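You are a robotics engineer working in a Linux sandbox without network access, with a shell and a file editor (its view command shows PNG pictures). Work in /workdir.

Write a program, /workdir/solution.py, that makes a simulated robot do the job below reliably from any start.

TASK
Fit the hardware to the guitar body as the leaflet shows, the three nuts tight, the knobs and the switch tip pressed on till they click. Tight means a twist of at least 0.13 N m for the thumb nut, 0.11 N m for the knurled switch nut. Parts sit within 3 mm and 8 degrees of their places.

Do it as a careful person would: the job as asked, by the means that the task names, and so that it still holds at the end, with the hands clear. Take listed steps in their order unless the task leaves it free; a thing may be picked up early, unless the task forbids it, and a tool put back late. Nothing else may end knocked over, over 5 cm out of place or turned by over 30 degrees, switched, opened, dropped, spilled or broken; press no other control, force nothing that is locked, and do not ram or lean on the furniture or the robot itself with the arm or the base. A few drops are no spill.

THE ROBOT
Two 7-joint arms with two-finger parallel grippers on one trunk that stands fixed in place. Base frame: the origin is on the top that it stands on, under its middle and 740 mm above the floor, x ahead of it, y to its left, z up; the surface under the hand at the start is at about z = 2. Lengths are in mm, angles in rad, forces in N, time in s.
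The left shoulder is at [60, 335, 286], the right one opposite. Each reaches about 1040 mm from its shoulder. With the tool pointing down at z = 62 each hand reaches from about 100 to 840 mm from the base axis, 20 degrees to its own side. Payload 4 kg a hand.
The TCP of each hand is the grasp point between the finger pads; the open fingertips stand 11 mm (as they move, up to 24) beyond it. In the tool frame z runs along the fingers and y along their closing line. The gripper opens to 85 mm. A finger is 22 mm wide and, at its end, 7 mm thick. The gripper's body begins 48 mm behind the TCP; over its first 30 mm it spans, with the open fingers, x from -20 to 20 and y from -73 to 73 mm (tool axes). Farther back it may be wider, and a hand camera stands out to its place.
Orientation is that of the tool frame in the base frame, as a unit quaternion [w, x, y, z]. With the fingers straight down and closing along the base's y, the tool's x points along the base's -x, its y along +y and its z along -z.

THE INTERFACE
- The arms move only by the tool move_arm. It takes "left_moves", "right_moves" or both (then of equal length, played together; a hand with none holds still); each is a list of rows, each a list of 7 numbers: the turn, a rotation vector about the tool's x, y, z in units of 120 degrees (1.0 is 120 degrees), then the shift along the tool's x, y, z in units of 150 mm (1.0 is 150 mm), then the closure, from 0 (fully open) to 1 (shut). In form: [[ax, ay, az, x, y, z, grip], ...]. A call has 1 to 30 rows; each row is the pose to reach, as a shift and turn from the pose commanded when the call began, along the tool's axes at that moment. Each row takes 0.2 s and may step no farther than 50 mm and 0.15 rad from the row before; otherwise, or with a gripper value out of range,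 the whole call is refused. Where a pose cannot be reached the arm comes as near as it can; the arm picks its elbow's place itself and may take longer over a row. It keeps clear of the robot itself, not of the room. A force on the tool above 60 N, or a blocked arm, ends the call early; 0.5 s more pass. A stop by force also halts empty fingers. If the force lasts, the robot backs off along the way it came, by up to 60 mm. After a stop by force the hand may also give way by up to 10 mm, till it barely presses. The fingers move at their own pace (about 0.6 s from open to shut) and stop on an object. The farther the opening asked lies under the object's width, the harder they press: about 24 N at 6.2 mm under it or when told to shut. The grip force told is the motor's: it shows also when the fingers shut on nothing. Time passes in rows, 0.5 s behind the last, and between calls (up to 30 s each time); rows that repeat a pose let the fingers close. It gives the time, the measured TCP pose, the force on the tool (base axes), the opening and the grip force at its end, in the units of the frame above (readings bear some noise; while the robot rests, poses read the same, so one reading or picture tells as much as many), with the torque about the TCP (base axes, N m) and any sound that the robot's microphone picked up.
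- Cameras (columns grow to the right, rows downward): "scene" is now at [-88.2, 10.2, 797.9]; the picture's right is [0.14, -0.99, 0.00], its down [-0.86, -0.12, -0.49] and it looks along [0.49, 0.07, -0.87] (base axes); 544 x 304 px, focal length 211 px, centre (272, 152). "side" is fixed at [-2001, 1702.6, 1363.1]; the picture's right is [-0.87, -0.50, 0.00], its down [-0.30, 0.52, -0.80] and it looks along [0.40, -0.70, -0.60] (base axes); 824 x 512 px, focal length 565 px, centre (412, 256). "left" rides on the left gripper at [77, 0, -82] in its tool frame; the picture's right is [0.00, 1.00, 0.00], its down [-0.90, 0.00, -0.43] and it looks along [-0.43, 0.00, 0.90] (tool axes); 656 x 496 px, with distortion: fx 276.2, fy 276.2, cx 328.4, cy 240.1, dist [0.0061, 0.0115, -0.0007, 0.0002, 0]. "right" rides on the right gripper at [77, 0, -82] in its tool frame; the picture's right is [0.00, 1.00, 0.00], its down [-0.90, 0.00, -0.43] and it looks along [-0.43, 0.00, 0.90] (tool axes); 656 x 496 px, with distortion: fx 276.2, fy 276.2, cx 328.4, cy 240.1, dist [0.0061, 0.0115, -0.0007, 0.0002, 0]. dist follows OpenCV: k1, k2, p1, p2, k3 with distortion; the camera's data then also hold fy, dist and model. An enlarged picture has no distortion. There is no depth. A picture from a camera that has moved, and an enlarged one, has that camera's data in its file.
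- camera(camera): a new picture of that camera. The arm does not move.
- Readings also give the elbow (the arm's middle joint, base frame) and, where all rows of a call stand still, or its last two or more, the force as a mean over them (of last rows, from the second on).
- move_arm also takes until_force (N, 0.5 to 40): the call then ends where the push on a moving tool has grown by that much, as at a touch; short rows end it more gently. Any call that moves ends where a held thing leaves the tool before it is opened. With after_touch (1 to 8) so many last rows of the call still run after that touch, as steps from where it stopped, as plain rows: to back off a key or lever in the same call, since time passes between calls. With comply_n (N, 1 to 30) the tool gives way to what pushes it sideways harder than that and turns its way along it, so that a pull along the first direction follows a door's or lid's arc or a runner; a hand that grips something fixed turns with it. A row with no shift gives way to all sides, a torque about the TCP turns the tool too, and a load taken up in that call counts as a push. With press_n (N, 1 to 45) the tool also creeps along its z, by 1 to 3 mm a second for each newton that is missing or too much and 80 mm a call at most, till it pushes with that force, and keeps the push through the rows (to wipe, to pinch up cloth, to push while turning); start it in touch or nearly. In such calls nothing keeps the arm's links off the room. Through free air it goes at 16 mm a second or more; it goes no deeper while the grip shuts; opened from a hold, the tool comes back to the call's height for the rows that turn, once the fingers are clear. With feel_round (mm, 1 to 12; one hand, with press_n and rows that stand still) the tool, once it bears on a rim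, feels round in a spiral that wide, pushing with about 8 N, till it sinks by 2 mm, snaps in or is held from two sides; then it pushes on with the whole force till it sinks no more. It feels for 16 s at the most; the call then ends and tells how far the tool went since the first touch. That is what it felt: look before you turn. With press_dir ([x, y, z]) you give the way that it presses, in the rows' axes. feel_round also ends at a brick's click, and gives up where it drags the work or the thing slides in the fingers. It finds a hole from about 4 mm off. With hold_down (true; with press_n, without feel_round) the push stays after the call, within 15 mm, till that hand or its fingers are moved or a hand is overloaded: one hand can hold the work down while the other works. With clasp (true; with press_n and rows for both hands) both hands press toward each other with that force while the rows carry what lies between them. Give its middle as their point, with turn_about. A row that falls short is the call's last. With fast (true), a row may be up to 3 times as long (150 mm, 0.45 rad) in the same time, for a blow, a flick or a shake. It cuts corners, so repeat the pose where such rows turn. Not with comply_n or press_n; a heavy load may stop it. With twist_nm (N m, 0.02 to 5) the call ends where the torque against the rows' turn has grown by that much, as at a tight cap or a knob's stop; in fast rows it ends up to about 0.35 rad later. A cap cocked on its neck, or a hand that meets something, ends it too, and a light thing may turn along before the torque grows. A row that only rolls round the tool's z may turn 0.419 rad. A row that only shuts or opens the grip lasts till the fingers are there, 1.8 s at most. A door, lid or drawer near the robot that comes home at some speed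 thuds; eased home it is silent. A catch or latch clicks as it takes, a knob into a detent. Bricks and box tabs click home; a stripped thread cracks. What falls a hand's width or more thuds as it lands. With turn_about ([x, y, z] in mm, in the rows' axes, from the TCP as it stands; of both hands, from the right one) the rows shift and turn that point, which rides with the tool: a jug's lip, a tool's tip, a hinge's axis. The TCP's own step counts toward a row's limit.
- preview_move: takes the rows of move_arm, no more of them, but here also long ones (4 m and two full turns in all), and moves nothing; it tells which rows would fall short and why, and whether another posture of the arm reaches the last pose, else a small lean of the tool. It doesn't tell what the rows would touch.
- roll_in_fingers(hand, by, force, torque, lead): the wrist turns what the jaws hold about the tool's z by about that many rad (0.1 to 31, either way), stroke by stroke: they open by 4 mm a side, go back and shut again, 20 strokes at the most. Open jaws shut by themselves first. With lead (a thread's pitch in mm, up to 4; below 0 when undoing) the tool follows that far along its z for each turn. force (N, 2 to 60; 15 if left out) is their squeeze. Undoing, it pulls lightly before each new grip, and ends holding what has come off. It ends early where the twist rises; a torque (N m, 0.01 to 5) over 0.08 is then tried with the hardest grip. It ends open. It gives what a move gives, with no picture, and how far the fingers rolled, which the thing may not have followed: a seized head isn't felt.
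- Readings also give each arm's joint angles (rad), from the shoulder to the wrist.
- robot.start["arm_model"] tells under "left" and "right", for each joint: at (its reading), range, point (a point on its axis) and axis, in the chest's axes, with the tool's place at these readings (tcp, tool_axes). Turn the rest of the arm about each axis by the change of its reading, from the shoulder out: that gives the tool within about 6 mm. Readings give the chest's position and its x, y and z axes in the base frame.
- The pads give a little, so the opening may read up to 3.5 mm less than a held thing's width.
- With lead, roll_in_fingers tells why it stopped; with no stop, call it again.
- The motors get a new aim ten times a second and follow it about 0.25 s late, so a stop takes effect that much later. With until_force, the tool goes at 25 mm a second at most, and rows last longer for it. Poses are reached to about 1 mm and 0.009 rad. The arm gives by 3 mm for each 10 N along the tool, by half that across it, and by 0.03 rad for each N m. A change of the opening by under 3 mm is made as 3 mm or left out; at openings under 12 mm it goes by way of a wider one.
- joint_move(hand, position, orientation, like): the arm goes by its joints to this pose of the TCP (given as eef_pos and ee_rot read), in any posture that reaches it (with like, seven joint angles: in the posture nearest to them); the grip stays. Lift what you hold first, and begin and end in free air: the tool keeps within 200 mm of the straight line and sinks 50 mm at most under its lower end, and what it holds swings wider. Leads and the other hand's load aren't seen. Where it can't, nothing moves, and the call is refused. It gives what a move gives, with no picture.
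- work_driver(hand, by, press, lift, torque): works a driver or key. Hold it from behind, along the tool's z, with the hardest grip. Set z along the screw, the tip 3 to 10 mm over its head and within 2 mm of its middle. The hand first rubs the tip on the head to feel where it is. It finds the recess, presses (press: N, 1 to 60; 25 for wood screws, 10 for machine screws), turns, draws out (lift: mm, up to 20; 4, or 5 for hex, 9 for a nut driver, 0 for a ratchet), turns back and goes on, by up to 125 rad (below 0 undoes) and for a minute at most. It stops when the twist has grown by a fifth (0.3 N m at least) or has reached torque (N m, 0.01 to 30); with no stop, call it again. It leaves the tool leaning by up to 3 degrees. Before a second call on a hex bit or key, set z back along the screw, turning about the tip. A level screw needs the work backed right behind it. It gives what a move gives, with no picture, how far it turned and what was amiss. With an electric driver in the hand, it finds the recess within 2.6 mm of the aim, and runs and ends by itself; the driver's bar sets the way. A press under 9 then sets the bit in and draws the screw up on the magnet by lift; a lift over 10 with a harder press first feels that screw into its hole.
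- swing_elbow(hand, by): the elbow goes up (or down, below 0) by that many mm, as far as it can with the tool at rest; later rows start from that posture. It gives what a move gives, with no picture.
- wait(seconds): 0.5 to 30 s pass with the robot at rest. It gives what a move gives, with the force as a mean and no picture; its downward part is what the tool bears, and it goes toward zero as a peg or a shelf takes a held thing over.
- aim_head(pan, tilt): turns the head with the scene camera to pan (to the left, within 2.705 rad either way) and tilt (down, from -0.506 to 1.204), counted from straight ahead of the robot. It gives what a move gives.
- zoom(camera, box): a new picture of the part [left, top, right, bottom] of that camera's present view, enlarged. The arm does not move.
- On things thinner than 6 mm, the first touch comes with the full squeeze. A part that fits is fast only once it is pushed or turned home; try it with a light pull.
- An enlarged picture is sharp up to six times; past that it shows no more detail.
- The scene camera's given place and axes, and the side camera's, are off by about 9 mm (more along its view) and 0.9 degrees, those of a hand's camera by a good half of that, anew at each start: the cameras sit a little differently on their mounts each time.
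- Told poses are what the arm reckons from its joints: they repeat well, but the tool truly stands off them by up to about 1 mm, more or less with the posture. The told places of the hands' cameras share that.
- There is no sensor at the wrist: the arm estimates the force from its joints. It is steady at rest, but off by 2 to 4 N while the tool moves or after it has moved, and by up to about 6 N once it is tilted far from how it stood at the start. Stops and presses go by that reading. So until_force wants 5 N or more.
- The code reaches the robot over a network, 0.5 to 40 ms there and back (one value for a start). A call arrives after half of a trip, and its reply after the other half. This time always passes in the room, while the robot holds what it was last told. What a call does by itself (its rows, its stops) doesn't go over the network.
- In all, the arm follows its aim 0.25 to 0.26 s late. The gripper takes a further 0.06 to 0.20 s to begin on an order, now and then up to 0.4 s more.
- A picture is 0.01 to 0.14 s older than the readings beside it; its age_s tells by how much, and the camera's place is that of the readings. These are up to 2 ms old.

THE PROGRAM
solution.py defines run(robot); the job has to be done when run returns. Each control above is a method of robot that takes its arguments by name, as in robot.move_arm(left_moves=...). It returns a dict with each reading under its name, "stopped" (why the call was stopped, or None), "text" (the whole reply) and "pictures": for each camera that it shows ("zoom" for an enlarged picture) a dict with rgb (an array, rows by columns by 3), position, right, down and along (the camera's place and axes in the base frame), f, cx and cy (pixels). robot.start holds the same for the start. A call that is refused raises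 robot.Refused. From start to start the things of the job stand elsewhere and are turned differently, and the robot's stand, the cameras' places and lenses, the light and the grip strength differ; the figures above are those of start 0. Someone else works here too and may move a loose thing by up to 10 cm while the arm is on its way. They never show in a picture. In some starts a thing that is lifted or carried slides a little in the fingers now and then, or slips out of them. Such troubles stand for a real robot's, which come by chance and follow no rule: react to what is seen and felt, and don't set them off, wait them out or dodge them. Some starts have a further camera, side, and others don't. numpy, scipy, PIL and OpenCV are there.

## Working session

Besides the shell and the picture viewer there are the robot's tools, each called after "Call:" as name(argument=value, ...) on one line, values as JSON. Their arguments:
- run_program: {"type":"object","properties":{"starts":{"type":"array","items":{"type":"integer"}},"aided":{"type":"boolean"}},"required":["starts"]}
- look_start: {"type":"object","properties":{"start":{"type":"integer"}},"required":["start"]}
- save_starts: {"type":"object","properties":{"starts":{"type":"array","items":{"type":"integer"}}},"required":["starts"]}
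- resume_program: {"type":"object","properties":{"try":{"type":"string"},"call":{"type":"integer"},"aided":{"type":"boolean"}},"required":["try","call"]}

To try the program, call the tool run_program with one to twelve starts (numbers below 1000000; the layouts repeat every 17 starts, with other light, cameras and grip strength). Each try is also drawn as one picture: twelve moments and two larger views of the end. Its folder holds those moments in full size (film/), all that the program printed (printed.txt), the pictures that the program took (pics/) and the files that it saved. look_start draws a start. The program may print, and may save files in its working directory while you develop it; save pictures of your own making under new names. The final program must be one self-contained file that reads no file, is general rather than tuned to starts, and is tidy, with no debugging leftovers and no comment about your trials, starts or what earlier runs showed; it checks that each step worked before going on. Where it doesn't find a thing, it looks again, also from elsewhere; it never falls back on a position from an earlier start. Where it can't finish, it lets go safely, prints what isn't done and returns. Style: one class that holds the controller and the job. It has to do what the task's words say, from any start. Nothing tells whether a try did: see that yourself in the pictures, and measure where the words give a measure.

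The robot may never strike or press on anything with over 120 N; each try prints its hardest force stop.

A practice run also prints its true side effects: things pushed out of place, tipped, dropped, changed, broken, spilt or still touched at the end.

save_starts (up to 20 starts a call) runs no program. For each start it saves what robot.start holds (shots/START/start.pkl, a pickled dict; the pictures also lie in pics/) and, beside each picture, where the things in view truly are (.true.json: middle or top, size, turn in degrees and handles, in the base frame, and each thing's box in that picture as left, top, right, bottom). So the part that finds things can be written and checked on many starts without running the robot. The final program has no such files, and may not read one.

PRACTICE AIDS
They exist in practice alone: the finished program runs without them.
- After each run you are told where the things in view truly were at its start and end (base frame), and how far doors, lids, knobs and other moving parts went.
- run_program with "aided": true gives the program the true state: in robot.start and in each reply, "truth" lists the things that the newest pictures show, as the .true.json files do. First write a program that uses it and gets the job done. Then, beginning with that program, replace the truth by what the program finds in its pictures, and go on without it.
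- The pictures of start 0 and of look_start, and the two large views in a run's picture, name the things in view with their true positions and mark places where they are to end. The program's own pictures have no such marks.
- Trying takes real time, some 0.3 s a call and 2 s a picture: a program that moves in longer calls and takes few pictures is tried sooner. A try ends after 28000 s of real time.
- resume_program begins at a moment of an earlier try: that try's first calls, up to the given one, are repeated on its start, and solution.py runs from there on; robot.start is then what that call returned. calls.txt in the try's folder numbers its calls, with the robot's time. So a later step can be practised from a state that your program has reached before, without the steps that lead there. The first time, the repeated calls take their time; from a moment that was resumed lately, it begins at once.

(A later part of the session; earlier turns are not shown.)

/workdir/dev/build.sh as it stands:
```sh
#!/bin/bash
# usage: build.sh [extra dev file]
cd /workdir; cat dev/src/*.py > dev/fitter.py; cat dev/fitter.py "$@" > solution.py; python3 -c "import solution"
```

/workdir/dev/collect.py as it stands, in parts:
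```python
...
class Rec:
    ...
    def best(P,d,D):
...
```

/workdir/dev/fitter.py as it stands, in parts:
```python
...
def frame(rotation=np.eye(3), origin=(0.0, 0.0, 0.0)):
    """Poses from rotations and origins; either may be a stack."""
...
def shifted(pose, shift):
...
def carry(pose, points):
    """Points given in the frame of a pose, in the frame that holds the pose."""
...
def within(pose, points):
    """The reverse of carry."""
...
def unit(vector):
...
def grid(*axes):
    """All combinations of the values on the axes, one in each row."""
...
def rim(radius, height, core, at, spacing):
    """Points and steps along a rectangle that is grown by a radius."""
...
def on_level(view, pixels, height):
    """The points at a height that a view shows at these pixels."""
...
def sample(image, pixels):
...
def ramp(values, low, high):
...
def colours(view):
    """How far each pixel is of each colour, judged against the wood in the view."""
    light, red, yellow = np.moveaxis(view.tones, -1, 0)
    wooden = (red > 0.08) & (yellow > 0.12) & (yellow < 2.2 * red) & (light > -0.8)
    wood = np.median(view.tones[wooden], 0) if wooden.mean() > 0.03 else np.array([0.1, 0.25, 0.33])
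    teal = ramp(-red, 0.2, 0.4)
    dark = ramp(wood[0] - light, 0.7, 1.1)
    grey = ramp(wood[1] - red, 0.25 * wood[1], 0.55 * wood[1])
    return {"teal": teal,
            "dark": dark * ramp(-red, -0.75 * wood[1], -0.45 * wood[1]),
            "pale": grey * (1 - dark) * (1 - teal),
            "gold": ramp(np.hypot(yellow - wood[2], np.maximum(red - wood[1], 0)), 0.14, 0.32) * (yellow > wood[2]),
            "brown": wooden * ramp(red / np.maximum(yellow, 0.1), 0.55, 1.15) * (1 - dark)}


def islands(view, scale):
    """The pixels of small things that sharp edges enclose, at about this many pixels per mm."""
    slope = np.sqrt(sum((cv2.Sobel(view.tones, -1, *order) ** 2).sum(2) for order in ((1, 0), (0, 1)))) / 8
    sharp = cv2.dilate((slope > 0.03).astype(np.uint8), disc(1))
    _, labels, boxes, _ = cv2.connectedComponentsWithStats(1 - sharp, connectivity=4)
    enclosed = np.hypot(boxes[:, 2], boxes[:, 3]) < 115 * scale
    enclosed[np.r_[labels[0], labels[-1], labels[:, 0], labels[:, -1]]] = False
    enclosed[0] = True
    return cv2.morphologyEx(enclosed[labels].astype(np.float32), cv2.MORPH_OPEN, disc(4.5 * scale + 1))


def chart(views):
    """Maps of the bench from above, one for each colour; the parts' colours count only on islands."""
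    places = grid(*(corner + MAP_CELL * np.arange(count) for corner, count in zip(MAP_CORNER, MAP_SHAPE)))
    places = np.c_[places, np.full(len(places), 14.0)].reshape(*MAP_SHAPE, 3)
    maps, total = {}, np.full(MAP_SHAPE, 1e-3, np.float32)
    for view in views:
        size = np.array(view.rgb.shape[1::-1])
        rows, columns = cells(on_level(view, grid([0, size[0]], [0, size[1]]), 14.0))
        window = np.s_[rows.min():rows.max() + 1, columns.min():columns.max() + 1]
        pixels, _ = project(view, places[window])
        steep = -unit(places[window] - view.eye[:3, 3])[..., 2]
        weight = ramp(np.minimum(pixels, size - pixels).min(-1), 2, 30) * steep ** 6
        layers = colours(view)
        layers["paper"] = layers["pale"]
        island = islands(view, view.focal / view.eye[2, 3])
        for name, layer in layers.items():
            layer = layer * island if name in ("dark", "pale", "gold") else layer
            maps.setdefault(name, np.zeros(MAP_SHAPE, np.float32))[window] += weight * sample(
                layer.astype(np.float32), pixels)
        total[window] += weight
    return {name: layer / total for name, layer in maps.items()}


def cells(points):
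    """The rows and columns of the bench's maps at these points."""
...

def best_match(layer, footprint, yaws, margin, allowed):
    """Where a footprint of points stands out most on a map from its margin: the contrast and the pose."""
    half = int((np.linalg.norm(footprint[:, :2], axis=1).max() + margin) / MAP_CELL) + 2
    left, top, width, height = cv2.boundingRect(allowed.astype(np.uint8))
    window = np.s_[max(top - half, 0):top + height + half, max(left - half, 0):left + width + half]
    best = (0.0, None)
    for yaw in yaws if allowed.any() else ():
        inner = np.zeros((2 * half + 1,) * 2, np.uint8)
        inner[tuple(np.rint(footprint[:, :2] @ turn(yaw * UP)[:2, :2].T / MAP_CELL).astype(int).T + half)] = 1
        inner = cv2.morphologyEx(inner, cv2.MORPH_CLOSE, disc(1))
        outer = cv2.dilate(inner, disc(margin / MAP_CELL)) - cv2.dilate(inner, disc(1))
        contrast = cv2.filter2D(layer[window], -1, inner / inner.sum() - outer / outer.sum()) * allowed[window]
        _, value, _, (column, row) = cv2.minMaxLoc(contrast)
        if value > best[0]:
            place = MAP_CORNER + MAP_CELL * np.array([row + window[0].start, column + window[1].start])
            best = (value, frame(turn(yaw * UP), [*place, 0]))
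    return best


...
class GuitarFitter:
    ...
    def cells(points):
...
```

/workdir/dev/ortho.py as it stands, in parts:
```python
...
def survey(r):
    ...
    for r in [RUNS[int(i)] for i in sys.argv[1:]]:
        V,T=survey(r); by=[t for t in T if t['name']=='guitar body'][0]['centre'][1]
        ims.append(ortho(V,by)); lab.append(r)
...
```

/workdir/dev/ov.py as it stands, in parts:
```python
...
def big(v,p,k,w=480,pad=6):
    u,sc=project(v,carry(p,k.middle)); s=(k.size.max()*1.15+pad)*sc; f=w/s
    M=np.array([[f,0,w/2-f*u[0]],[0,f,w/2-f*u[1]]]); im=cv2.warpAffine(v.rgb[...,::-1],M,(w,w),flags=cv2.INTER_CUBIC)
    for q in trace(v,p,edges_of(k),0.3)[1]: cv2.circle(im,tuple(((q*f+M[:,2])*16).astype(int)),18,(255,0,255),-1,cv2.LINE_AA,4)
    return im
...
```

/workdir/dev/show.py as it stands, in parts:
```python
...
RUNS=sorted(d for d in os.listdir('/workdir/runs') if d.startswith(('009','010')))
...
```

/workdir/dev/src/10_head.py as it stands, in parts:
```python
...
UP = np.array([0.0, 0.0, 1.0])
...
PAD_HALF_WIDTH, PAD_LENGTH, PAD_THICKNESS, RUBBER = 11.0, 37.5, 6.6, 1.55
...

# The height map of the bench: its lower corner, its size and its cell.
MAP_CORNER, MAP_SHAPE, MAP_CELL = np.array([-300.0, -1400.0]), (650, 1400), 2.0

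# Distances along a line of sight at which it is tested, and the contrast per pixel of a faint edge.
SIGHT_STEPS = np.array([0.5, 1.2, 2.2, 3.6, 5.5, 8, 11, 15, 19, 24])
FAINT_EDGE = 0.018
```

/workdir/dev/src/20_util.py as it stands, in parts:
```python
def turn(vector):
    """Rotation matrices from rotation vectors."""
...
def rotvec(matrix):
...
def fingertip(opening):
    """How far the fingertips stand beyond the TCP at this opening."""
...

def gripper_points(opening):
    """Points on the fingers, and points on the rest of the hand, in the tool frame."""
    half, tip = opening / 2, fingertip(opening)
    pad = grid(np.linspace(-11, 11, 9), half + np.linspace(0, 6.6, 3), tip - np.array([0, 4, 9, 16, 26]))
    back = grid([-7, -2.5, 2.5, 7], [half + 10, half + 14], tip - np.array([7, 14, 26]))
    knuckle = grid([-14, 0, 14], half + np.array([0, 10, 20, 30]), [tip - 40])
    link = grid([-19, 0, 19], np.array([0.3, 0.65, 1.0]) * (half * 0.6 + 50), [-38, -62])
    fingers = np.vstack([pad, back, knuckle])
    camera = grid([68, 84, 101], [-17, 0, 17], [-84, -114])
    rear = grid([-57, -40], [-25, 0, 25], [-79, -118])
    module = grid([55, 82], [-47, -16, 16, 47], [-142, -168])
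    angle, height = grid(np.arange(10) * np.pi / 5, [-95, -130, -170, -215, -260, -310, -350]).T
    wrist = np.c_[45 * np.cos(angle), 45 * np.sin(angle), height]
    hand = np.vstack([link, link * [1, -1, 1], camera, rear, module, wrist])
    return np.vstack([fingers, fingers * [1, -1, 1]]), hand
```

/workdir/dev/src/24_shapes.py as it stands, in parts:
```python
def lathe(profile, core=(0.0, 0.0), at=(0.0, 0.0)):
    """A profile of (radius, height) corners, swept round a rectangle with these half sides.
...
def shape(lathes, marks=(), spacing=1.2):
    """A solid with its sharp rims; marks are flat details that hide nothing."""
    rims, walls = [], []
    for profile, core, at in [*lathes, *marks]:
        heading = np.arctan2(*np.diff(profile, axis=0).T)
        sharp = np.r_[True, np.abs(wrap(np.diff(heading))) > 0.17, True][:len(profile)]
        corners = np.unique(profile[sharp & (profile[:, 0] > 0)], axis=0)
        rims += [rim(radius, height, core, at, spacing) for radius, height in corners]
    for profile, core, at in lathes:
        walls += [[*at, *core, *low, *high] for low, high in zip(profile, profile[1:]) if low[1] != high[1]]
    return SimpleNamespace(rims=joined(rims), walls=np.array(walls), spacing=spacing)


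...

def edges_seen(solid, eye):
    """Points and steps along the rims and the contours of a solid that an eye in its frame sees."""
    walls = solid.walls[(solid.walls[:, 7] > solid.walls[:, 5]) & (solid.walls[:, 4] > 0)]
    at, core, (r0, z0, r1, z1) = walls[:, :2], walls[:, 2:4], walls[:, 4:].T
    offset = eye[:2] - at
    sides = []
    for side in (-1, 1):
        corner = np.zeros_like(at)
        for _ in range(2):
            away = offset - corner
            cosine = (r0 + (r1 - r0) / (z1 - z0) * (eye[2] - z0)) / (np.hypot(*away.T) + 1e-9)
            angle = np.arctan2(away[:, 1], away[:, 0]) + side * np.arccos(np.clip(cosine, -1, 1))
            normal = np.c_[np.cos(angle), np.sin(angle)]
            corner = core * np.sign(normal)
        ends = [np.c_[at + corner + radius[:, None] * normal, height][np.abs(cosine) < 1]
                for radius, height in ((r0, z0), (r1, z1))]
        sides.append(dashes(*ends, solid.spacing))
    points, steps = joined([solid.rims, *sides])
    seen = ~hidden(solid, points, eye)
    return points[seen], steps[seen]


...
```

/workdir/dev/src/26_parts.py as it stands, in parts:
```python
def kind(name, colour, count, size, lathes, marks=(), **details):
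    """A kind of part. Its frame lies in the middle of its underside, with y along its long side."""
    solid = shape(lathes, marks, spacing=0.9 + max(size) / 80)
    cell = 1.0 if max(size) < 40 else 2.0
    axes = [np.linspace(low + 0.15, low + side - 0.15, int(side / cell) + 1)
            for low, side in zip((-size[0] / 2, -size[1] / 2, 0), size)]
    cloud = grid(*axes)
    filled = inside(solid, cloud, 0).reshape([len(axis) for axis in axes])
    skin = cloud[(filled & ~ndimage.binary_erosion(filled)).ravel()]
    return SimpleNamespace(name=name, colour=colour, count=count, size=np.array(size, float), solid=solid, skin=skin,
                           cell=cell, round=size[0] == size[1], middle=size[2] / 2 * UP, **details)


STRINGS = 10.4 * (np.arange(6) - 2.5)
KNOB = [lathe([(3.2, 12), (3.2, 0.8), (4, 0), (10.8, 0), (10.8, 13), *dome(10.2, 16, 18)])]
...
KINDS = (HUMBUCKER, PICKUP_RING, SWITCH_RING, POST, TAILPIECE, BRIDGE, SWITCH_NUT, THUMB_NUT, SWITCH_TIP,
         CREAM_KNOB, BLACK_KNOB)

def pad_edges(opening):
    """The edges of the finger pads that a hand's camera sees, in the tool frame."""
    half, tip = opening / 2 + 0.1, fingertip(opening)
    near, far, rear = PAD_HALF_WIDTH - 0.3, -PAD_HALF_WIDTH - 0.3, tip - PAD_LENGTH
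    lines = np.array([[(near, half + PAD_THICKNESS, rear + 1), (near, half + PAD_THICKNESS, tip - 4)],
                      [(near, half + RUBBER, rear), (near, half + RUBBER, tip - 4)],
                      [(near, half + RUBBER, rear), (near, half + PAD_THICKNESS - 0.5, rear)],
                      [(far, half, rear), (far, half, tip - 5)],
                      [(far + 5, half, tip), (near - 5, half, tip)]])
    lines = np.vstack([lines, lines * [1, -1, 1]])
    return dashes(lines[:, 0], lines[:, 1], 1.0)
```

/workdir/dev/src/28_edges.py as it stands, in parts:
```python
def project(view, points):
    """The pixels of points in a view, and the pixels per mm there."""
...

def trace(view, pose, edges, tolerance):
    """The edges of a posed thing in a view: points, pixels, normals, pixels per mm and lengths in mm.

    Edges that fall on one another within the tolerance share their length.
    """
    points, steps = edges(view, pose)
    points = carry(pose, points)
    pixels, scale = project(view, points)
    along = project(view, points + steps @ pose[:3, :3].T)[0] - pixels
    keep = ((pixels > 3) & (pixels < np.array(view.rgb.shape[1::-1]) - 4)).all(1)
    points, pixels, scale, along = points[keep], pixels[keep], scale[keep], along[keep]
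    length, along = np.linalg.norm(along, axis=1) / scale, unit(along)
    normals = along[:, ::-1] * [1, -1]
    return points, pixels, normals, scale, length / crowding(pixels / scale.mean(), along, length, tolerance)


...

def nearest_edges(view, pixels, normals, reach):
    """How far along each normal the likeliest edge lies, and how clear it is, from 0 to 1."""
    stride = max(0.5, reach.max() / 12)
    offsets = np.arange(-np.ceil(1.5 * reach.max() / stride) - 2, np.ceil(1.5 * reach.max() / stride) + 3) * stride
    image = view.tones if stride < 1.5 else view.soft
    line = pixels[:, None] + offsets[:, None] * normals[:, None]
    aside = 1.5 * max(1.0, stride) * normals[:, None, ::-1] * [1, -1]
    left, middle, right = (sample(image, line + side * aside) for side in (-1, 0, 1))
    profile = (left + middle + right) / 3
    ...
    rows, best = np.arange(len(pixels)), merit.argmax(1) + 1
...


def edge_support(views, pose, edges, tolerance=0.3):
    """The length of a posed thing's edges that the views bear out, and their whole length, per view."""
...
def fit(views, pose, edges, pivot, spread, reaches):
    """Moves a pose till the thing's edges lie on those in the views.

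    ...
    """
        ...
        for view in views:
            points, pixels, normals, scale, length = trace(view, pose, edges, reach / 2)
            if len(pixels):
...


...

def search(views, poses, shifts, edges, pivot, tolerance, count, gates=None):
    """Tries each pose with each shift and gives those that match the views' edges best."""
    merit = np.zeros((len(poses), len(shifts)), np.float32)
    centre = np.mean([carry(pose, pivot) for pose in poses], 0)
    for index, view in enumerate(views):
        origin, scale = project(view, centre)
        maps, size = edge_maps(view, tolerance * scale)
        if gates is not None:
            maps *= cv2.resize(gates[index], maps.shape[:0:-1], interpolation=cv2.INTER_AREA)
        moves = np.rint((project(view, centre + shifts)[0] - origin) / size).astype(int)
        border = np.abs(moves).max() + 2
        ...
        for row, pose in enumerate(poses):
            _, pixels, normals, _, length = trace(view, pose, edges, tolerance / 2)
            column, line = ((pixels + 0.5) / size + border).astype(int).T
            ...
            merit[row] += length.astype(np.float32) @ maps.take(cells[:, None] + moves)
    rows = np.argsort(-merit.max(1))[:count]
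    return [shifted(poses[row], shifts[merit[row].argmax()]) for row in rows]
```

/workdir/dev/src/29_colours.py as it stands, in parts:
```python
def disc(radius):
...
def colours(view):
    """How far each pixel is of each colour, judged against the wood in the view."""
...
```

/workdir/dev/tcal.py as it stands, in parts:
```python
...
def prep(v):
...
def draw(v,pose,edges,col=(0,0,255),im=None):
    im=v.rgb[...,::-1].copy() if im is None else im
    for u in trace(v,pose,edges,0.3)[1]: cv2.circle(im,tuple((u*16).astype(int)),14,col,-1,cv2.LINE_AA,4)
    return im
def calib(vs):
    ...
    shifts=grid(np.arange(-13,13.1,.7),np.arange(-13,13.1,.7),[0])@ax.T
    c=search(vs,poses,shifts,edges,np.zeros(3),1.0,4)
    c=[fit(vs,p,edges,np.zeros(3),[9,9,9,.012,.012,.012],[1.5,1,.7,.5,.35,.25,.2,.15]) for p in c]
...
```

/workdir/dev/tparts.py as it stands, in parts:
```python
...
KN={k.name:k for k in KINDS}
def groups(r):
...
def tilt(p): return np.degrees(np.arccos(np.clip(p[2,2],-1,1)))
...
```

```bash
cd /workdir/dev; python3 - <<'EOF'
p='src/28_edges.py'; s=open(p).read()
a=s.index('def trace'); b=s.index('def nearest_edges')
s=s[:a]+'''def trace(view, pose, edges):
    """The edges of a posed thing in a view: points, pixels, normals, pixels per mm and lengths in mm."""
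    points, steps = edges(view, pose)
    points = carry(pose, points)
    pixels, scale = project(view, points)
    along = project(view, points + steps @ pose[:3, :3].T)[0] - pixels
    keep = ((pixels > 3) & (pixels < np.array(view.rgb.shape[1::-1]) - 4)).all(1)
    along, scale = along[keep], scale[keep]
    return points[keep], pixels[keep], unit(along)[:, ::-1] * [1, -1], scale, np.linalg.norm(along, axis=1) / scale


'''+s[b:]
s=s.replace("trace(view, pose, edges, tolerance / 2)","trace(view, pose, edges)").replace("trace(view, pose, edges, tolerance)","trace(view, pose, edges)").replace("trace(view, pose, edges, reach / 2)","trace(view, pose, edges)")
s=s.replace('''def search(views, poses, shifts, edges, pivot, tolerance, count, gates=None):
    """Tries each pose with each shift and gives those that match the views' edges best."""
    merit = np.zeros((len(poses), len(shifts)), np.float32)
    centre = np.mean([carry(pose, pivot) for pose in poses], 0)
    for index, view in enumerate(views):
''','''def search(views, poses, shifts, edges, pivot, tolerance):
    """Gives each pose the shift at which it matches the views' edges best; the best come first."""
    merit = np.zeros((len(poses), len(shifts)), np.float32)
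    centre = np.mean([carry(pose, pivot) for pose in poses], 0)
    for view in views:
''').replace('''        if gates is not None:
            maps *= cv2.resize(gates[index], maps.shape[:0:-1], interpolation=cv2.INTER_AREA)
''','').replace('''    rows = np.argsort(-merit.max(1))[:count]
    return [shifted(poses[row], shifts[merit[row].argmax()]) for row in rows]
''','''    return shifted(np.asarray(poses), shifts[merit.argmax(1)])[np.argsort(-merit.max(1))]
''')
open(p,'w').write(s)
p='src/24_shapes.py'; s=open(p).read()
s=s.replace("def edges_seen(solid, eye):","def edges_seen(solid, eye, tolerance=0.3):")
s=s.replace('''    """Points and steps along the rims and the contours of a solid that an eye in its frame sees."""
''','''    """Points and steps along the rims and the contours of a solid that an eye in its frame sees.

    Edges that the eye sees within the tolerance of one another share their length.
    """
''')
s=s.replace('''    return points[seen], steps[seen]
''','''    points, steps = points[seen], steps[seen]
    across = np.linalg.svd(eye[None])[2][1:].T
    scale = (eye @ eye / ((eye - points) @ eye))[:, None]
    along = (steps + points * (steps @ eye / (eye @ eye))[:, None]) @ across
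    return points, steps / crowding(scale * points @ across, along, 1.5 * solid.spacing, tolerance)[:, None]


def crowding(places, steps, reach, tolerance):
    """How many plane edges run together at each of their points."""
    length, along = np.linalg.norm(steps, axis=1), unit(steps)
    one, other = cKDTree(places).query_pairs(np.hypot(reach, 2 * tolerance), output_type="ndarray").T
    gap = places[one] - places[other]
    lengthwise = np.abs((gap * along[one]).sum(1))
    across = np.abs(gap[:, 0] * along[one, 1] - gap[:, 1] * along[one, 0])
    share = np.maximum(0, 1 - lengthwise / reach) * np.maximum(0, 1 - across / (2 * tolerance))
    share *= (along[one] * along[other]).sum(1) ** 4
    total = length + np.bincount(one, share * length[other], len(places))
    return np.maximum(1, (total + np.bincount(other, share * length[one], len(places))) / reach)
''')
s=s.replace("walls=np.array(walls), spacing=spacing)","walls=np.array(walls).reshape(-1, 8), spacing=spacing)")
open(p,'w').write(s)
p='src/26_parts.py'; s=open(p).read()
a=s.index('STRINGS ='); b=s.index('KINDS =')
s=s[:a]+'''STRINGS = np.arange(6) - 2.5
KNOB = [lathe([(3.2, 12), (3.2, 1), (4.2, 0), (10.9, 0), (10.9, 12.5), (10.5, 15.7), (7.2, 18)])]
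HUMBUCKER = kind("humbucker", "dark", 2, (38, 70, 26), [lathe([(1, 0), (1, 23.6)], (17.9, 33.9))],
                 [lathe([(2.5, 26)], at=at) for at in grid([-9.4, 9.4], 10 * STRINGS)])
PICKUP_RING = kind("pickup ring", "pale", 2, (47, 90, 8),
                   [lathe([(3.1, 0), (3.1, 8)], (20.4, 41.9)), lathe([(0.2, 8), (0.2, 0)], (19.35, 35.35))])
SWITCH_RING = kind("switch ring", "pale", 1, (34, 34, 2), [lathe([(6.7, 2), (6.7, 0), (17, 0), (17, 2)])])
POST = kind("bridge post", "pale", 2, (18, 18, 32),
            [lathe([(4, 0), (4, 16), (8.9, 16), (8.5, 21.6), (2, 21.6), (2, 31)])])
TAILPIECE = kind("tailpiece", "pale", 1, (20, 102, 14),
                 [lathe([(7, 0), (7, 14)], (3, 44)), *(lathe([(3.4, 14), (3.4, 0)], at=(0, y)) for y in (-41, 41))],
                 [lathe([(0.1, 14.1)], (8, 0.65), (0, y)) for y in 10.4 * STRINGS])
BRIDGE = kind("bridge", "pale", 1, (14, 88, 15),
              [lathe([(5, 0), (5, 11)], (2, 39)), *(lathe([(2.4, 11), (2.4, 0)], at=(0, y)) for y in (-37, 37)),
               *(lathe([(0.4, 11), (0.4, 15)], (1.6, 3.6), (0, y)) for y in 10.4 * STRINGS)])
SWITCH_NUT = kind("knurled switch nut", "pale", 1, (19, 19, 8),
                  [lathe([(6.1, 7.8), (6.1, 0.8), (6.9, 0), (9.4, 0.3), (9.2, 7.5)])])
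THUMB_NUT = kind("thumb nut", "gold", 2, (18, 18, 12),
                 [lathe([(3.2, 9), (3.2, 0.7), (3.9, 0), (8.9, 0), (8.9, 9), (8.1, 10.6), (5.6, 12)])])
SWITCH_TIP = kind("switch tip", "gold", 1, (12, 12, 17),
                  [lathe([(2.3, 10), (2.3, 0.8), (3.1, 0), (5.7, 0), (5.7, 11.9), (5.1, 15), (2.3, 17)])])
CREAM_KNOB = kind("cream tone knob", "pale", 2, (22, 22, 18), KNOB)
BLACK_KNOB = kind("black volume knob", "dark", 2, (22, 22, 18), KNOB)
'''+s[b:]
s=s.replace("middle=size[2] / 2 * UP, **details)","middle=size[2] / 2 * UP, sketches={}, **details)")
open(p,'w').write(s)
EOF
cat > src/29b_pose.py <<'EOF'
def part_edges(kind):
    return lambda view, pose: edges_seen(kind.solid, within(pose, view.eye[:3, 3]))


def part_sketch(kind, tolerance):
    """Like part_edges, but rougher and remembered from one search to the next."""
    def edges(view, pose):
        key = tuple(np.rint(9 * unit(within(pose, view.eye[:3, 3]) - kind.middle)))
        if key not in kind.sketches:
            points, steps = edges_seen(kind.solid, 180 * unit(np.array(key)) + kind.middle, tolerance / 2)
            kind.sketches[key] = points[::2], 2 * steps[::2]
        return kind.sketches[key]
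    return edges


def attitudes(kind):
    """The ways in which a part may stand, lean or lie."""
    if kind.round:
        angles = [(yaw, tilt, 0) for tilt in range(0, 181, 15)
                  for yaw in np.linspace(0, 360, max(1, round(24 * np.sin(np.radians(tilt)))), endpoint=False)]
    else:
        leans = [(0, 0, 180), (14, 0, 360), (28, 0, 360), (0, 22, 360), (15, 22, 360), (-15, 22, 360)]
        if kind is not PICKUP_RING:
            leans += [(0, 90, 360), (14, 90, 360), (-14, 90, 360), (0, 180, 180), (14, 180, 360)]
        angles = [(yaw, pitch, roll) for pitch, roll, span in leans for yaw in range(0, span, 6)]
    return Rotation.from_euler("ZXY", angles, degrees=True).as_matrix()


def judge(views, kind, pose):
    """A sighting of a part at a pose: how well the views bear it out."""
    found, whole = edge_support(views, pose, part_edges(kind))
    return SimpleNamespace(kind=kind, pose=pose, merit=found - 0.3 * whole, share=found / (whole + 1e-6))


def find_pose(views, kind, point, floors, doubt):
    """The sighting of a part that rests on one of the floors within the doubt of a point."""
    tolerance = 0.6 + kind.size.max() / 45
    axes = attitudes(kind)
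    origins = np.c_[(point - axes @ kind.middle)[:, :2], -(axes[:, 2] @ kind.skin.T).min(1)]
    shifts = grid(*[np.arange(-doubt, doubt + 0.1, tolerance)] * 2, [0])
    edges, sightings = part_edges(kind), []
    for floor in floors:
        poses = search(views, frame(axes, origins + floor * UP), shifts, part_sketch(kind, tolerance), kind.middle,
                       tolerance)
        unlike = [pose for pose in poses[3:40] if pose[:3, 2] @ poses[0][:3, 2] < 0.5]
        sightings += [judge(views, kind, fit(views, pose, edges, kind.middle, [5, 5, 3, 0.2, 0.2, 0.2],
                                             [1.4 * tolerance, 0.8 * tolerance, 0.5 * tolerance, 0.4]))
                      for pose in [*poses[:3], *unlike[:2]]]
    return max(sightings, key=lambda sighting: sighting.merit), sightings


def colour_shares(views, kind, pose):
    """How much of a part's picture is of each colour."""
    shares = []
    for view in views:
        mask = np.zeros(view.rgb.shape[:2], np.uint8)
        pixels, scale = project(view, carry(pose, kind.skin))
        columns, rows = np.clip(np.rint(pixels), 0, np.array(mask.shape[::-1]) - 1).astype(int).T
        mask[rows, columns] = 1
        mask = cv2.morphologyEx(mask, cv2.MORPH_CLOSE, disc(kind.cell * scale.mean() + 1)) > 0
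        layers = colours(view)
        shares.append([layers[name][mask].mean() for name in PART_COLOURS])
    return dict(zip(PART_COLOURS, np.mean(shares, 0)))


EOF
mv src/29_colours.py src/29a_colours.py; sed -i 's/^FAINT_EDGE = 0.018/FAINT_EDGE = 0.018\nPART_COLOURS = ("dark", "pale", "gold")/' src/10_head.py
sed -i 's/trace(v,pose,edges,0.3)/trace(v,pose,edges)/; s/c=search(vs,poses,shifts,edges,np.zeros(3),1.0,4)/c=search(vs,poses,shifts,edges,np.zeros(3),1.0)[:2]/' tcal.py; sed -i 's/edges_of(k),0.3)\[1\]/edges_of(k))[1]/' ov.py
./build.sh; cat > tconf.py <<'EOF'
from tparts import *
def job(a):
    r,names,rivals=a; out=[]
    for vs in groups(r):
        t=vs[0].tag[1]; k=KN[t['name']]
        if names and t['name'] not in names or len(vs)<2: continue
        for v in vs: prep(v)
        t0=time.time(); P=vs[0].tag[2]; z=t['foot_top_z'][0]
        fl=[25.5] if k is SWITCH_RING else [0,17.5]
        s,al=find_pose(vs,k,P,fl,12); dt=time.time()-t0; p=s.pose
        d=carry(p,k.middle)-t['centre']
        alt=max([x.merit for x in al if x.pose[:3,2]@p[:3,2]<0.5],default=0)
        bad=np.abs(d).max()>2.2 or abs(tilt(p)-t['tilt'])>6
        rv={}
        if rivals:
            for o in KINDS:
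                if o is not k and (o.size.max()>40)==(k.size.max()>40) and o not in(BLACK_KNOB,SWITCH_RING) and not(o is CREAM_KNOB and k is BLACK_KNOB):
                    x=find_pose(vs,o,carry(p,k.middle),[17.5 if z>10 else 0],6)[0]; rv[o.name]=(x.merit,x.share)
        c=colour_shares(vs,k,p)
        out.append((r,t,p,bad,f"{r[9:]:4s}{t['name'][:12]:13s} n{len(vs)} T{t['tilt']:3d} est{tilt(p):4.0f} d{d} m{s.merit:.0f} alt{alt:.0f} sh{s.share:.2f} {dt:.1f}s",s.merit,s.share,alt,rv,c,d,dt))
    return out
if __name__=='__main__':
    names=sys.argv[2].split(',') if len(sys.argv)>2 else None
    with Pool(2) as P: R=sum(P.map(job,[(r,names,sys.argv[1]=='1') for r in RUNS],1),[])
    if not names: pickle.dump(R,open('res.pkl','wb'))
    print(len(R),'bad',sum(x[3] for x in R))
    for x in sorted(R,key=lambda x:x[1]['name']):
        if x[3]: print(x[4])
    q=lambda a:np.percentile(a,[0,10,50,100])
    for k in KINDS:
        L=[x for x in R if x[1]['name']==k.name]
        if not L: continue
        print(k.name,'merit',q([x[5] for x in L]).round(),'share',q([x[6] for x in L]),'lead',q([x[5]-x[7] for x in L]).round(),'dz',q([x[10][2] for x in L]),'t%.1f'%np.mean([x[11] for x in L]))
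        print('    ',*[f"{c}{np.percentile([x[9][c] for x in L],[0,50,100])}" for c in PART_COLOURS])
        print('    ',*[f"{o[:10]}:{min(x[5]-x[8][o][0] for x in L):.0f}/{max(x[8][o][1] for x in L):.2f}" for o in L[0][8]])
EOF
export OMP_NUM_THREADS=1 OPENBLAS_NUM_THREADS=1; time python3 tconf.py 1
```

```text
216 bad 1
14  pickup ring   n2 T  0 est   5 d[2.26 2.12 0.9 ] m94 alt0 sh0.43 0.9s
humbucker merit [117. 231. 262. 324.] share [0.67 0.77 0.85 0.93] lead [ 42. 105. 121. 139.] dz [-1.66 -0.98 -0.54  0.36] t1.2
     dark[0.54 0.78 0.86] pale[0.08 0.12 0.36] gold[0.   0.   0.06]
     pickup rin:119/0.40 tailpiece:123/0.49 bridge:103/0.38
pickup ring merit [ 94. 288. 362. 403.] share [0.43 0.75 0.85 0.9 ] lead [ 94. 288. 362. 403.] dz [-1.26 -1.09 -0.73  0.9 ] t0.7
     dark[0.   0.   0.05] pale[0.56 0.95 1.  ] gold[0.   0.   0.01]
     humbucker:48/0.66 tailpiece:65/0.38 bridge:134/0.30
switch ring merit [ 91.  94. 102. 109.] share [0.81 0.82 0.86 0.89] lead [0. 0. 1. 1.] dz [-1.6  -1.45 -0.7  -0.27] t0.3
     dark[0. 0. 0.] pale[0.71 1.   1.  ] gold[0. 0. 0.]
     bridge pos:95/0.33 knurled sw:77/0.43 thumb nut:91/0.38 switch tip:70/0.57 cream tone:96/0.34
bridge post merit [26. 32. 36. 46.] share [0.53 0.59 0.62 0.71] lead [15. 22. 29. 39.] dz [-0.81 -0.69 -0.07  0.74] t0.6
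     dark[0.   0.01 0.09] pale[0.68 0.96 1.  ] gold[0. 0. 0.]
     knurled sw:24/0.42 thumb nut:18/0.37 switch tip:30/0.30 cream tone:23/0.35
tailpiece merit [125. 131. 278. 333.] share [0.64 0.68 0.81 0.91] lead [  7.  11. 139. 192.] dz [-1.29 -0.86 -0.47 -0.02] t1.3
     dark[0.   0.04 0.06] pale[0.75 0.84 0.98] gold[0.   0.   0.02]
     humbucker:118/0.41 pickup rin:175/0.33 bridge:55/0.57
bridge merit [102. 170. 223. 264.] share [0.57 0.67 0.7  0.78] lead [ 45.  92. 206. 240.] dz [-0.88 -0.8  -0.08  1.26] t1.4
     dark[0.   0.   0.07] pale[0.54 0.7  0.83] gold[0.1  0.15 0.19]
     humbucker:85/0.41 pickup rin:172/0.28 tailpiece:88/0.50
knurled switch nut merit [38. 54. 66. 74.] share [0.66 0.69 0.76 0.78] lead [ 9. 15. 26. 29.] dz [-0.85 -0.83 -0.55  0.21] t0.7
     dark[0.   0.   0.02] pale[0.72 0.79 0.82] gold[0.   0.01 0.07]
     bridge pos:40/0.35 thumb nut:22/0.46 switch tip:24/0.46 cream tone:35/0.33
thumb nut merit [43. 47. 57. 62.] share [0.57 0.6  0.66 0.69] lead [20. 23. 30. 60.] dz [-1.43 -0.88 -0.3   1.36] t0.7
     dark[0.   0.   0.09] pale[0.   0.06 0.16] gold[0.71 0.88 0.99]
     bridge pos:29/0.49 knurled sw:29/0.48 switch tip:37/0.42 cream tone:43/0.36
switch tip merit [30. 30. 36. 42.] share [0.63 0.63 0.71 0.78] lead [15. 17. 21. 28.] dz [-1.84 -1.6  -1.03 -0.44] t0.8
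     dark[0. 0. 0.] pale[0. 0. 0.] gold[0.94 0.97 1.  ]
     bridge pos:32/0.30 knurled sw:22/0.41 thumb nut:17/0.43 cream tone:28/0.32
cream tone knob merit [35. 41. 46. 52.] share [0.53 0.57 0.61 0.67] lead [ 9. 23. 35. 47.] dz [-1.83 -1.31 -0.76  0.59] t0.7
     dark[0.   0.   0.04] pale[0.56 0.89 0.99] gold[0.   0.   0.01]
     bridge pos:33/0.36 knurled sw:31/0.41 thumb nut:25/0.45 switch tip:32/0.44
black volume knob merit [34. 40. 50. 58.] share [0.52 0.57 0.62 0.67] lead [12. 24. 37. 52.] dz [-1.56 -1.41 -0.88  0.47] t0.7
     dark[0.56 0.75 0.81] pale[0.05 0.12 0.27] gold[0.   0.04 0.12]
     bridge pos:23/0.42 knurled sw:23/0.37 thumb nut:26/0.40 switch tip:27/0.37
real	4m16.377s
user	8m6.343s
sys	0m3.694s
```

```bash
cd /workdir/dev; python3 - <<'EOF'
p='src/10_head.py'; s=open(p).read()
a=s.index('# The height map'); b=s.index('# Distances along')
s=s[:a]+'''# The maps of the bench: their lower corner, their extent, and the cell of the colour maps.
MAP_CORNER, MAP_EXTENT, MAP_CELL = np.array([-300, -1400]), (1300, 2800), 2
MAP_SHAPE = (MAP_EXTENT[0] // MAP_CELL, MAP_EXTENT[1] // MAP_CELL)

'''+s[b:]
open(p,'w').write(s)

p='src/20_util.py'; s=open(p).read()
a=s.index('def gripper_points')
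s=s[:a]+'''def finger_points(width, gap):
    """Points in the tool frame on fingers that close to a width from a gap on each side."""
    half, tip = width / 2 + gap, fingertip(width)
    pad = grid(np.linspace(-11, 11, 7), np.linspace(width / 2 + 1.5, half + PAD_THICKNESS, 4), tip - np.array([0, 6, 16]))
    back = grid([-7, 0, 7], [half + 10, half + 14], tip - np.array([7, 26]))
    knuckle = grid([-14, 0, 14], half + np.array([0, 10, 20, 30]), [tip - 40])
    finger = np.vstack([pad, back, knuckle])
    return np.vstack([finger, finger * [1, -1, 1]])


def hand_points(opening):
    """Points in the tool frame on the links of the fingers, the camera and the wrist."""
    link = grid([-19, 0, 19], np.array([0.3, 0.65, 1.0]) * (opening * 0.3 + 50), [-38, -62])
    camera = grid([68, 84, 101], [-17, 0, 17], [-84, -114])
    rear = grid([-57, -40], [-25, 0, 25], [-79, -118])
    module = grid([55, 82], [-47, -16, 16, 47], [-142, -168])
    angle, height = grid(np.arange(10) * np.pi / 5, [-95, -130, -170, -215, -260, -310, -350]).T
    wrist = np.c_[45 * np.cos(angle), 45 * np.sin(angle), height]
    return np.vstack([link, link * [1, -1, 1], camera, rear, module, wrist])


def tilt_of(poses):
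    """The angle by which tool poses lean from straight down."""
    return np.arccos(np.clip(-poses[..., 2, 2], -1, 1))


def backed(poses, distance):
    """Tool poses drawn back along their fingers."""
    return shifted(poses, -distance * poses[..., :3, 2])


'''
open(p,'w').write(s)

p='src/29a_colours.py'; s=open(p).read()
a=s.index('def chart'); b=s.index('def best_match')
s=s[:a]+'''def cells(points, size=1):
    """The rows and columns at these points in a map of the bench with cells of that size."""
    index = np.rint((np.asarray(points)[..., :2] - MAP_CORNER) / size).astype(int)
    return tuple(np.clip(index[..., axis], 0, MAP_EXTENT[axis] // size - 1) for axis in (0, 1))


def map_places():
    """The points on the bench under the cells of a colour map."""
    axes = [corner + MAP_CELL * np.arange(count) for corner, count in zip(MAP_CORNER, MAP_SHAPE)]
    return grid(*axes, [0]).reshape(*MAP_SHAPE, 3)


def area(corners, size=1):
    """The cells of a map that lie within a polygon."""
    mask = np.zeros(np.array(MAP_EXTENT) // size, np.uint8)
    polygon = np.rint(16 * (np.asarray(corners)[:, 1::-1] - MAP_CORNER[::-1]) / size).astype(np.int32)
    return cv2.fillPoly(mask, [polygon], 1, shift=4) > 0


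def grown(mask, radius):
    return cv2.distanceTransform((~mask).astype(np.uint8), cv2.DIST_L2, 3) <= radius


def chart(views, levels):
    """Maps of the bench from above at these levels: one for each colour, and one of sharp edges."""
    places = map_places() + np.asarray(levels)[..., None] * UP
    maps, total = {}, np.full(MAP_SHAPE, 1e-3, np.float32)
    for view in views:
        size = np.array(view.rgb.shape[1::-1])
        rows, columns = cells(on_level(view, grid([0, size[0]], [0, size[1]]), 0.0), MAP_CELL)
        window = np.s_[rows.min():rows.max() + 1, columns.min():columns.max() + 1]
        pixels, _ = project(view, places[window])
        steep = -unit(places[window] - view.eye[:3, 3])[..., 2]
        weight = ramp(np.minimum(pixels, size - pixels).min(-1), 2, 30) * steep ** 6
        layers = colours(view)
        layers["sharp"], island = islands(view, view.focal / view.eye[2, 3])
        layers["foreign"] = np.max([layers[name] for name in ("teal", "dark", "pale")], 0)
        for name, layer in layers.items():
            layer = (layer * island if name in PART_COLOURS else layer).astype(np.float32)
            maps.setdefault(name, np.zeros(MAP_SHAPE, np.float32))[window] += weight * sample(layer, pixels)
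        total[window] += weight
    return {name: layer / total for name, layer in maps.items()}


'''+s[b:]
s=s.replace('''            "brown": wooden * ramp(red / np.maximum(yellow, 0.1), 0.55, 1.15) * (1 - dark)}''','''            "paper": grey * ramp(light - wood[0], -0.35, -0.1)}''')
s=s.replace('"""The pixels of small things that sharp edges enclose, at about this many pixels per mm."""','"""The pixels on sharp edges, and those of the small things that they enclose; scale is in pixels per mm."""')
s=s.replace("    return cv2.morphologyEx(enclosed","    return sharp, cv2.morphologyEx(enclosed")
open(p,'w').write(s)

p='src/26_parts.py'; s=open(p).read()
a=s.index('def pad_edges')
s=s[:a]+'''# The body. Its frame lies on its top, in the middle of the rear cavity, with x toward the neck.
BODY_HEIGHT = 45.0
BODY_OUTLINE = np.array([
    (-190, 0), (-188, -42), (-179, -84), (-165, -117), (-140, -137), (-107, -149), (-80, -151), (-44, -144),
    (7, -120), (49, -109), (85, -115), (118, -122), (160, -119), (185, -105), (191, -90), (184, -75), (160, -65),
    (159, -47), (173, -31), (173, 31), (169, 45), (179, 67), (214, 79), (224, 97), (213, 117), (172, 127),
    (127, 126), (76, 115), (34, 122), (-11, 144), (-74, 154), (-110, 149), (-146, 127), (-171, 96), (-187, 54)])
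BODY_OUTLINE = np.c_[BODY_OUTLINE, np.zeros(len(BODY_OUTLINE))]
CAVITY = shape([], [lathe([(0.2, 0)], (19.4, 35.4))], 2.5)
BUSHING = shape([], [lathe([(4.1, 0)]), lathe([(6.5, 0)])])
STUD = shape([lathe([(0, 0), (2.95, 0.01), (2.95, 21)])])
COLLAR = shape([lathe([(6, 0), (6, 8.4)])])
LEVER = shape([lathe([(2, 9), (2, 25.5)])])
POT = shape([lathe([(3, 2), (3, 13.5)])])
NO_SOCKET = shape([], [lathe([(0.01, 0)])])


def places(kind, spots, seat, entry, socket=NO_SOCKET):
    """Places on the body: the heights of a part's underside when it is home and when it first meets the place."""
    return [SimpleNamespace(kind=kind, home=frame(origin=[x, y, seat]), depth=entry - seat, socket=socket)
            for x, y in spots]


CAVITIES, SWITCH = [(0, 0), (98, 0)], [(136, 92)]
STEPS = [*places(HUMBUCKER, CAVITIES, -18, 0, CAVITY),
         *places(PICKUP_RING, CAVITIES, 0, 8),
         *places(SWITCH_RING, SWITCH, 0, 9),
         *places(POST, [(-44, -37), (-44, 37)], -16, 0, BUSHING),
         *places(TAILPIECE, [(-90, 0)], 0, 22),
         *places(BRIDGE, [(-44, 0)], 6, 16),
         *places(SWITCH_NUT, SWITCH, 2, 9, COLLAR),
         *places(THUMB_NUT, [(-90, -41), (-90, 41)], 14, 22, STUD),
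         *places(SWITCH_TIP, SWITCH, 16, 26, LEVER),
         *places(CREAM_KNOB, [(-74, -130), (-140, -108)], 3, 14.5, POT),
         *places(BLACK_KNOB, [(-42, -92), (-102, -86)], 3, 14.5, POT)]

# The boards, and the leaflet with its frame in the middle of its front foot and x toward the wall.
BOARD_SIZE = np.array([300, 144, 18])
BOARD = shape([lathe([(1, 0), (1, BOARD_SIZE[2])], BOARD_SIZE[:2] / 2 - 1)], spacing=5)
LEAFLET_HALF_WIDTH, LEAFLET_HALF_DEPTH, LEAFLET_HEIGHT = 210, 95, 265


'''+s[a:]
open(p,'w').write(s)
EOF
cat > tworld.py <<'EOF'
from ortho import *
def polygon_points(c):
    g=grid(np.arange(-250,250,2),np.arange(-250,250,2),[0]); cc=c[:,:2].astype(np.float32)
    return g[[cv2.pointPolygonTest(cc,(p[0],p[1]),False)>=0 for p in g]]
BP=polygon_points(BODY_OUTLINE)
def job(r):
    V,T=survey(r); V=[prep(v) for v in V]; t0=time.time(); M=chart(V,16.); out=''
    b=[t for t in T if t['name']=='guitar body'][0]; P=map_places(); c=np.array(b['centre'])*[1,1,0]+[10,-20,0]
    dist=np.linalg.norm(P-c,axis=2)
    val,body=best_match(M['teal'],BP,np.radians(np.arange(0,360,4)),20,dist<120)
    R=turn(np.radians(b['yaw'])*UP); out+=f"{r} body {val:.2f} {(body[:3,3]-b['centre']+R@[17,0,0])[:2]} {np.degrees(rotvec(body[:3,:3]@R.T))[2]:.0f}"
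    onbody=area(carry(body,BODY_OUTLINE),2)
    val,lf=best_match(M['paper'],grid(np.arange(0,14,2),np.arange(-210,211,2),[0]),np.radians(np.arange(-10,11,1.)),14,(dist<450)&~onbody)
    out+=f" leaf {val:.2f} {lf[:2,3]} {np.degrees(rotvec(lf))[2]:.0f}"
    L=within(lf,P); behind=(L[...,0]>-6)&(np.abs(L[...,1])<222)
    ok=(dist<650)&~onbody&~behind; boards=[]
    e=lambda v,p:edges_seen(BOARD,within(p,v.eye[:3,3]))
    for i in range(2):
        val,bd=best_match(M['sharp'],rim(1,0,BOARD_SIZE[:2]/2-1,np.zeros(2),1)[0],np.radians(np.arange(0,180,2)),8,ok)
        b2=fit(V,bd,e,np.zeros(3),[5,5,1,1e-3,1e-3,.03],[5,3,2,1,.7]); f,w=edge_support(V,b2,e,.6); boards.append(b2)
        out+=f"\n   board {val:.2f} {bd[:2,3]} {b2[:3,3]} {np.degrees(rotvec(b2))[2]:.0f} {f/w:.2f}"; ok&=np.linalg.norm(P-bd[:3,3],axis=2)>140
    out+=str([(t['centre'],t['yaw']) for t in T if 'board' in t['name'] or 'ar leaf' in t['name']])
    ok=(np.abs(P[...,1]-c[1])<560)&(P[...,0]>40)&~grown(onbody,4)&~behind&(L[...,0]<175)
    for q in((60,330),(60,-330),(-20,0)): ok&=np.linalg.norm(P[...,:2]-q,axis=2)>62
    parts=[t for t in T if t['name'] in KN]; left=list(parts); extra=[]
    while True:
        best=None
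        ks=[k for k in KINDS if any(t['name']==k.name for t in left)]
        if not ks: break
        k=sorted(ks,key=lambda k:-k.size[1])[0]
        lay=sum(M[n]*(1 if n==k.colour else .3) for n in PART_COLOURS)
        allow=ok.copy(); fails=0
        while fails<6:
            fp=k.skin if k is not SWITCH_TIP else k.skin*1.15
            val,p=best_match(lay*ok,fp,[0] if k.round else np.radians(np.arange(0,180,12)),8,allow)
            d=[np.abs(np.array(t['centre'][:2])-p[:2,3]).max() for t in left]; i=np.argmin(d); o=KN[left[i]['name']]
            if d[i]<13 and o.colour==k.colour and o.round==k.round:
                t=left.pop(i); extra.append(f"{t['name'][:7]}:{val:.2f}/{d[i]:.0f}"+'!'*fails)
                m=np.zeros(MAP_SHAPE,bool); m[cells(carry(frame(turn(np.radians(t['yaw'])*UP),t['centre']),o.skin),2)]=True; ok&=~grown(m,3); break
            fails+=1; extra.append(f"[x {k.name[:7]} {val:.2f} {p[:2,3]-[0,c[1]]} {d[i]:.0f}]"); allow&=np.linalg.norm(P-p[:3,3],axis=2)>15
        else: left=[t for t in left if t['name']!=k.name]; extra.append('MISSED '+k.name)
    return out+f"\n   {time.time()-t0:.0f}s "+' '.join(e for e in extra if '!' in e or '[' in e or 'MISS' in e)+' min %.2f'%min(float(e.split(':')[1][:4]) for e in extra if ':' in e)
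if __name__=='__main__':
    with Pool(2) as P:
        for o in P.imap(job,RUNS): print(o)
EOF
./build.sh; export OMP_NUM_THREADS=1 OPENBLAS_NUM_THREADS=1; time python3 tworld.py
```

```text
009_start0 body 0.77 [-3.  0.] 2 leaf 0.58 [536.  10.] 0
   board 0.62 [374. 334.] [375.16 334.36  -0.89] -0 0.78
   board 0.49 [ 376. -314.] [ 375.65 -314.09   -1.32] 0 0.60[]
   31s [x black v 0.41 [492. 197.] 130] [x black v 0.41 [520.  43.] 229] [x black v 0.40 [ 502. -159.] 286] black v:0.39/7!!! [x thumb n 0.58 [ 452. -219.] 360] thumb n:0.39/4! [x thumb n 0.58 [ 452. -219.] 427] thumb n:0.38/3! min 0.38
009_start14 body 0.71 [1.01 2.59] 2 leaf 0.61 [ 540. -588.] 0
   board 0.57 [ 382. -896.] [ 381.49 -896.15   -1.42] 2 0.70
   board 0.56 [ 374. -264.] [ 374.42 -264.43   -0.93] -0 0.74[]
   29s [x humbuck 0.25 [ 390. -110.] 133] [x humbuck 0.24 [406. -98.] 145] [x humbuck 0.23 [ 404. -116.] 127] [x humbuck 0.22 [418. -82.] 161] [x humbuck 0.22 [422. -98.] 145] [x humbuck 0.21 [ 392. -126.] 117] MISSED humbucker [x black v 0.40 [440. -16.] 274] [x black v 0.39 [ 390. -118.] 348] [x black v 0.38 [442.  14.] 276] [x black v 0.38 [ 408. -102.] 332] [x black v 0.36 [442.  52.] 261] [x black v 0.36 [ 376. -126.] 356] MISSED black volume knob [x thumb n 0.58 [ 340. -254.] 484] thumb n:0.45/2! min 0.32
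010_start108 body 0.76 [-0.3  1. ] -1 leaf 0.62 [538. 110.] 0
   board 0.54 [376. 436.] [375.57 435.95  -2.11] -0 0.70
   board 0.52 [ 278. -242.] [ 278.67 -242.34   -0.73] 177 0.72[([375.0, 435.0, 9.0], -90.0), ([634.0, 110.0, 133.0], -90.0), ([278.0, -242.0, 16.0], -93.0), ([265.0, -890.0, 41.0], -90.0)]
   30s [x humbuck 0.33 [ 472. -178.] 70] humbuck:0.32/5! min 0.32
010_start126 body 0.76 [-2. -2.] 2 leaf 0.57 [536.  10.] 0
   board 0.60 [404. 324.] [404.13 324.54  -0.47] 4 0.80
   board 0.57 [ 374. -316.] [ 374.86 -315.35    0.17] 0 0.72[([634.0, 10.0, 133.0], -90.0), ([405.0, 325.0, 9.0], -86.0), ([375.0, -315.0, 16.0], -90.0)]
   29s [x cream t 0.55 [430. 555.] 173] cream t:0.54/5! [x knurled 0.42 [430. 557.] 175] knurled:0.36/4! min 0.36
010_start144 body 0.73 [-2.  -2.3] 1 leaf 0.57 [538.  10.] -1
   board 0.56 [416. 356.] [415.   355.76   0.09] 0 0.77
   board 0.56 [ 376. -314.] [ 375.94 -314.33   -1.46] 0 0.63[]
   30s [x cream t 0.59 [542. 484.] 183] [x cream t 0.58 [468. 492.] 109] [x cream t 0.55 [ 394. -310.] 553] cream t:0.53/3!!! [x thumb n 0.53 [ 330. -204.] 447] thumb n:0.41/4! min 0.41
010_start162 body 0.77 [-2.  0.] 2 leaf 0.56 [536.  34.] -1
   board 0.48 [358. 340.] [357.41 341.01  -0.01] -1 0.75
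   board 0.41 [ 366. -318.] [ 367.1  -318.24   -1.54] 1 0.66[]
   30s [x black v 0.60 [ 314. -143.] 399] black v:0.55/5! [x black v 0.60 [ 314. -143.] 399] black v:0.51/8! [x bridge  0.60 [ 182. -309.] 575] bridge :0.57/7! min 0.51
010_start18 body 0.80 [0.19 0.04] 2 leaf 0.64 [540. 234.] 0
   board 0.44 [ 398. -112.] [ 397.17 -113.25   -0.76] 178 0.71
   board 0.43 [366. 530.] [367.02 529.47  -1.21] 1 0.82[]
   29s  min 0.52
010_start180 body 0.77 [-1.89  1.02] 1 leaf 0.57 [538. -90.] 0
   board 0.62 [376. 234.] [376.01 233.95  -0.61] 0 0.77
   board 0.55 [ 438. -450.] [ 437.98 -451.04   -1.88] 172 0.69[]
   29s [x thumb n 0.82 [ 542. -356.] 811] thumb n:0.55/3! min 0.45
010_start198 body 0.78 [-3.  0.] 2 leaf 0.60 [540.  44.] 0
   board 0.60 [374. 334.] [375.19 334.63  -0.88] -0 0.75
   board 0.49 [ 376. -314.] [ 374.94 -313.61   -0.96] 0 0.61[([637.0, 43.0, 133.0], -90.0), ([375.0, 335.0, 9.0], -90.0), ([375.0, -315.0, 16.0], -90.0)]
   29s  min 0.47
010_start216 body 0.73 [-2.  2.] 2 leaf 0.56 [538.  14.] 0
   board 0.54 [374. 336.] [375.   337.19  -3.85] 0 0.55
   board 0.40 [ 614. -424.] [ 613.79 -423.74   -0.92] 90 0.28[([444.0, -352.0, 16.0], -103.0), ([375.0, 335.0, 9.0], -90.0), ([635.0, 12.0, 133.0], -89.0), ([265.0, -990.0, 41.0], -90.0)]
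   29s  min 0.38
010_start36 body 0.76 [-1. -2.] 2 leaf 0.53 [536. -10.] 1
   board 0.53 [ 396. -314.] [ 396.22 -314.79   -0.51] 0 0.69
   board 0.51 [374. 334.] [375.14 334.84  -0.93] 0 0.76[]
   30s  min 0.43
010_start54 body 0.74 [-3.  0.] 2 leaf 0.58 [540. 124.] 0
   board 0.44 [ 378. -206.] [ 378.43 -206.3    -1.31] 177 0.63
   board 0.44 [374. 434.] [375.24 434.1    0.57] 0 0.67[([377.0, -208.0, 16.0], -93.0), ([637.0, 124.0, 133.0], -90.0), ([375.0, 435.0, 9.0], -90.0)]
   31s [x black v 0.47 [520. 163.] 194] black v:0.46/1! min 0.28
010_start72 body 0.78 [-0.3  0. ] -1 leaf 0.60 [536.  60.] 0
   board 0.51 [374. 384.] [375.22 385.01  -2.09] -0 0.68
   board 0.43 [ 396. -276.] [ 395.64 -277.45   -1.36] -0 0.71[]
   31s  min 0.41
010_start90 body 0.76 [-0.11  0.02] -1 leaf 0.60 [538.  64.] -1
   board 0.49 [274. 396.] [273.54 396.51  -0.72] -0 0.62
   board 0.46 [ 374. -264.] [ 375.17 -265.12   -1.78] 0 0.61[([273.0, 397.0, 9.0], -90.0), ([375.0, -265.0, 16.0], -90.0), ([634.0, 63.0, 133.0], -91.0)]
   30s [x black v 0.50 [ 478. -171.] 237] [x black v 0.49 [ 50. -35.] 219] [x black v 0.48 [ 484. -101.] 268] [x black v 0.46 [ 288. -143.] 111] [x black v 0.46 [476.   3.] 260] [x black v 0.45 [ 482. -155.] 253] MISSED black volume knob [x knurled 0.57 [450. 475.] 191] knurled:0.52/2! min 0.25
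real	3m32.742s
user	6m55.637s
sys	0m4.292s
```

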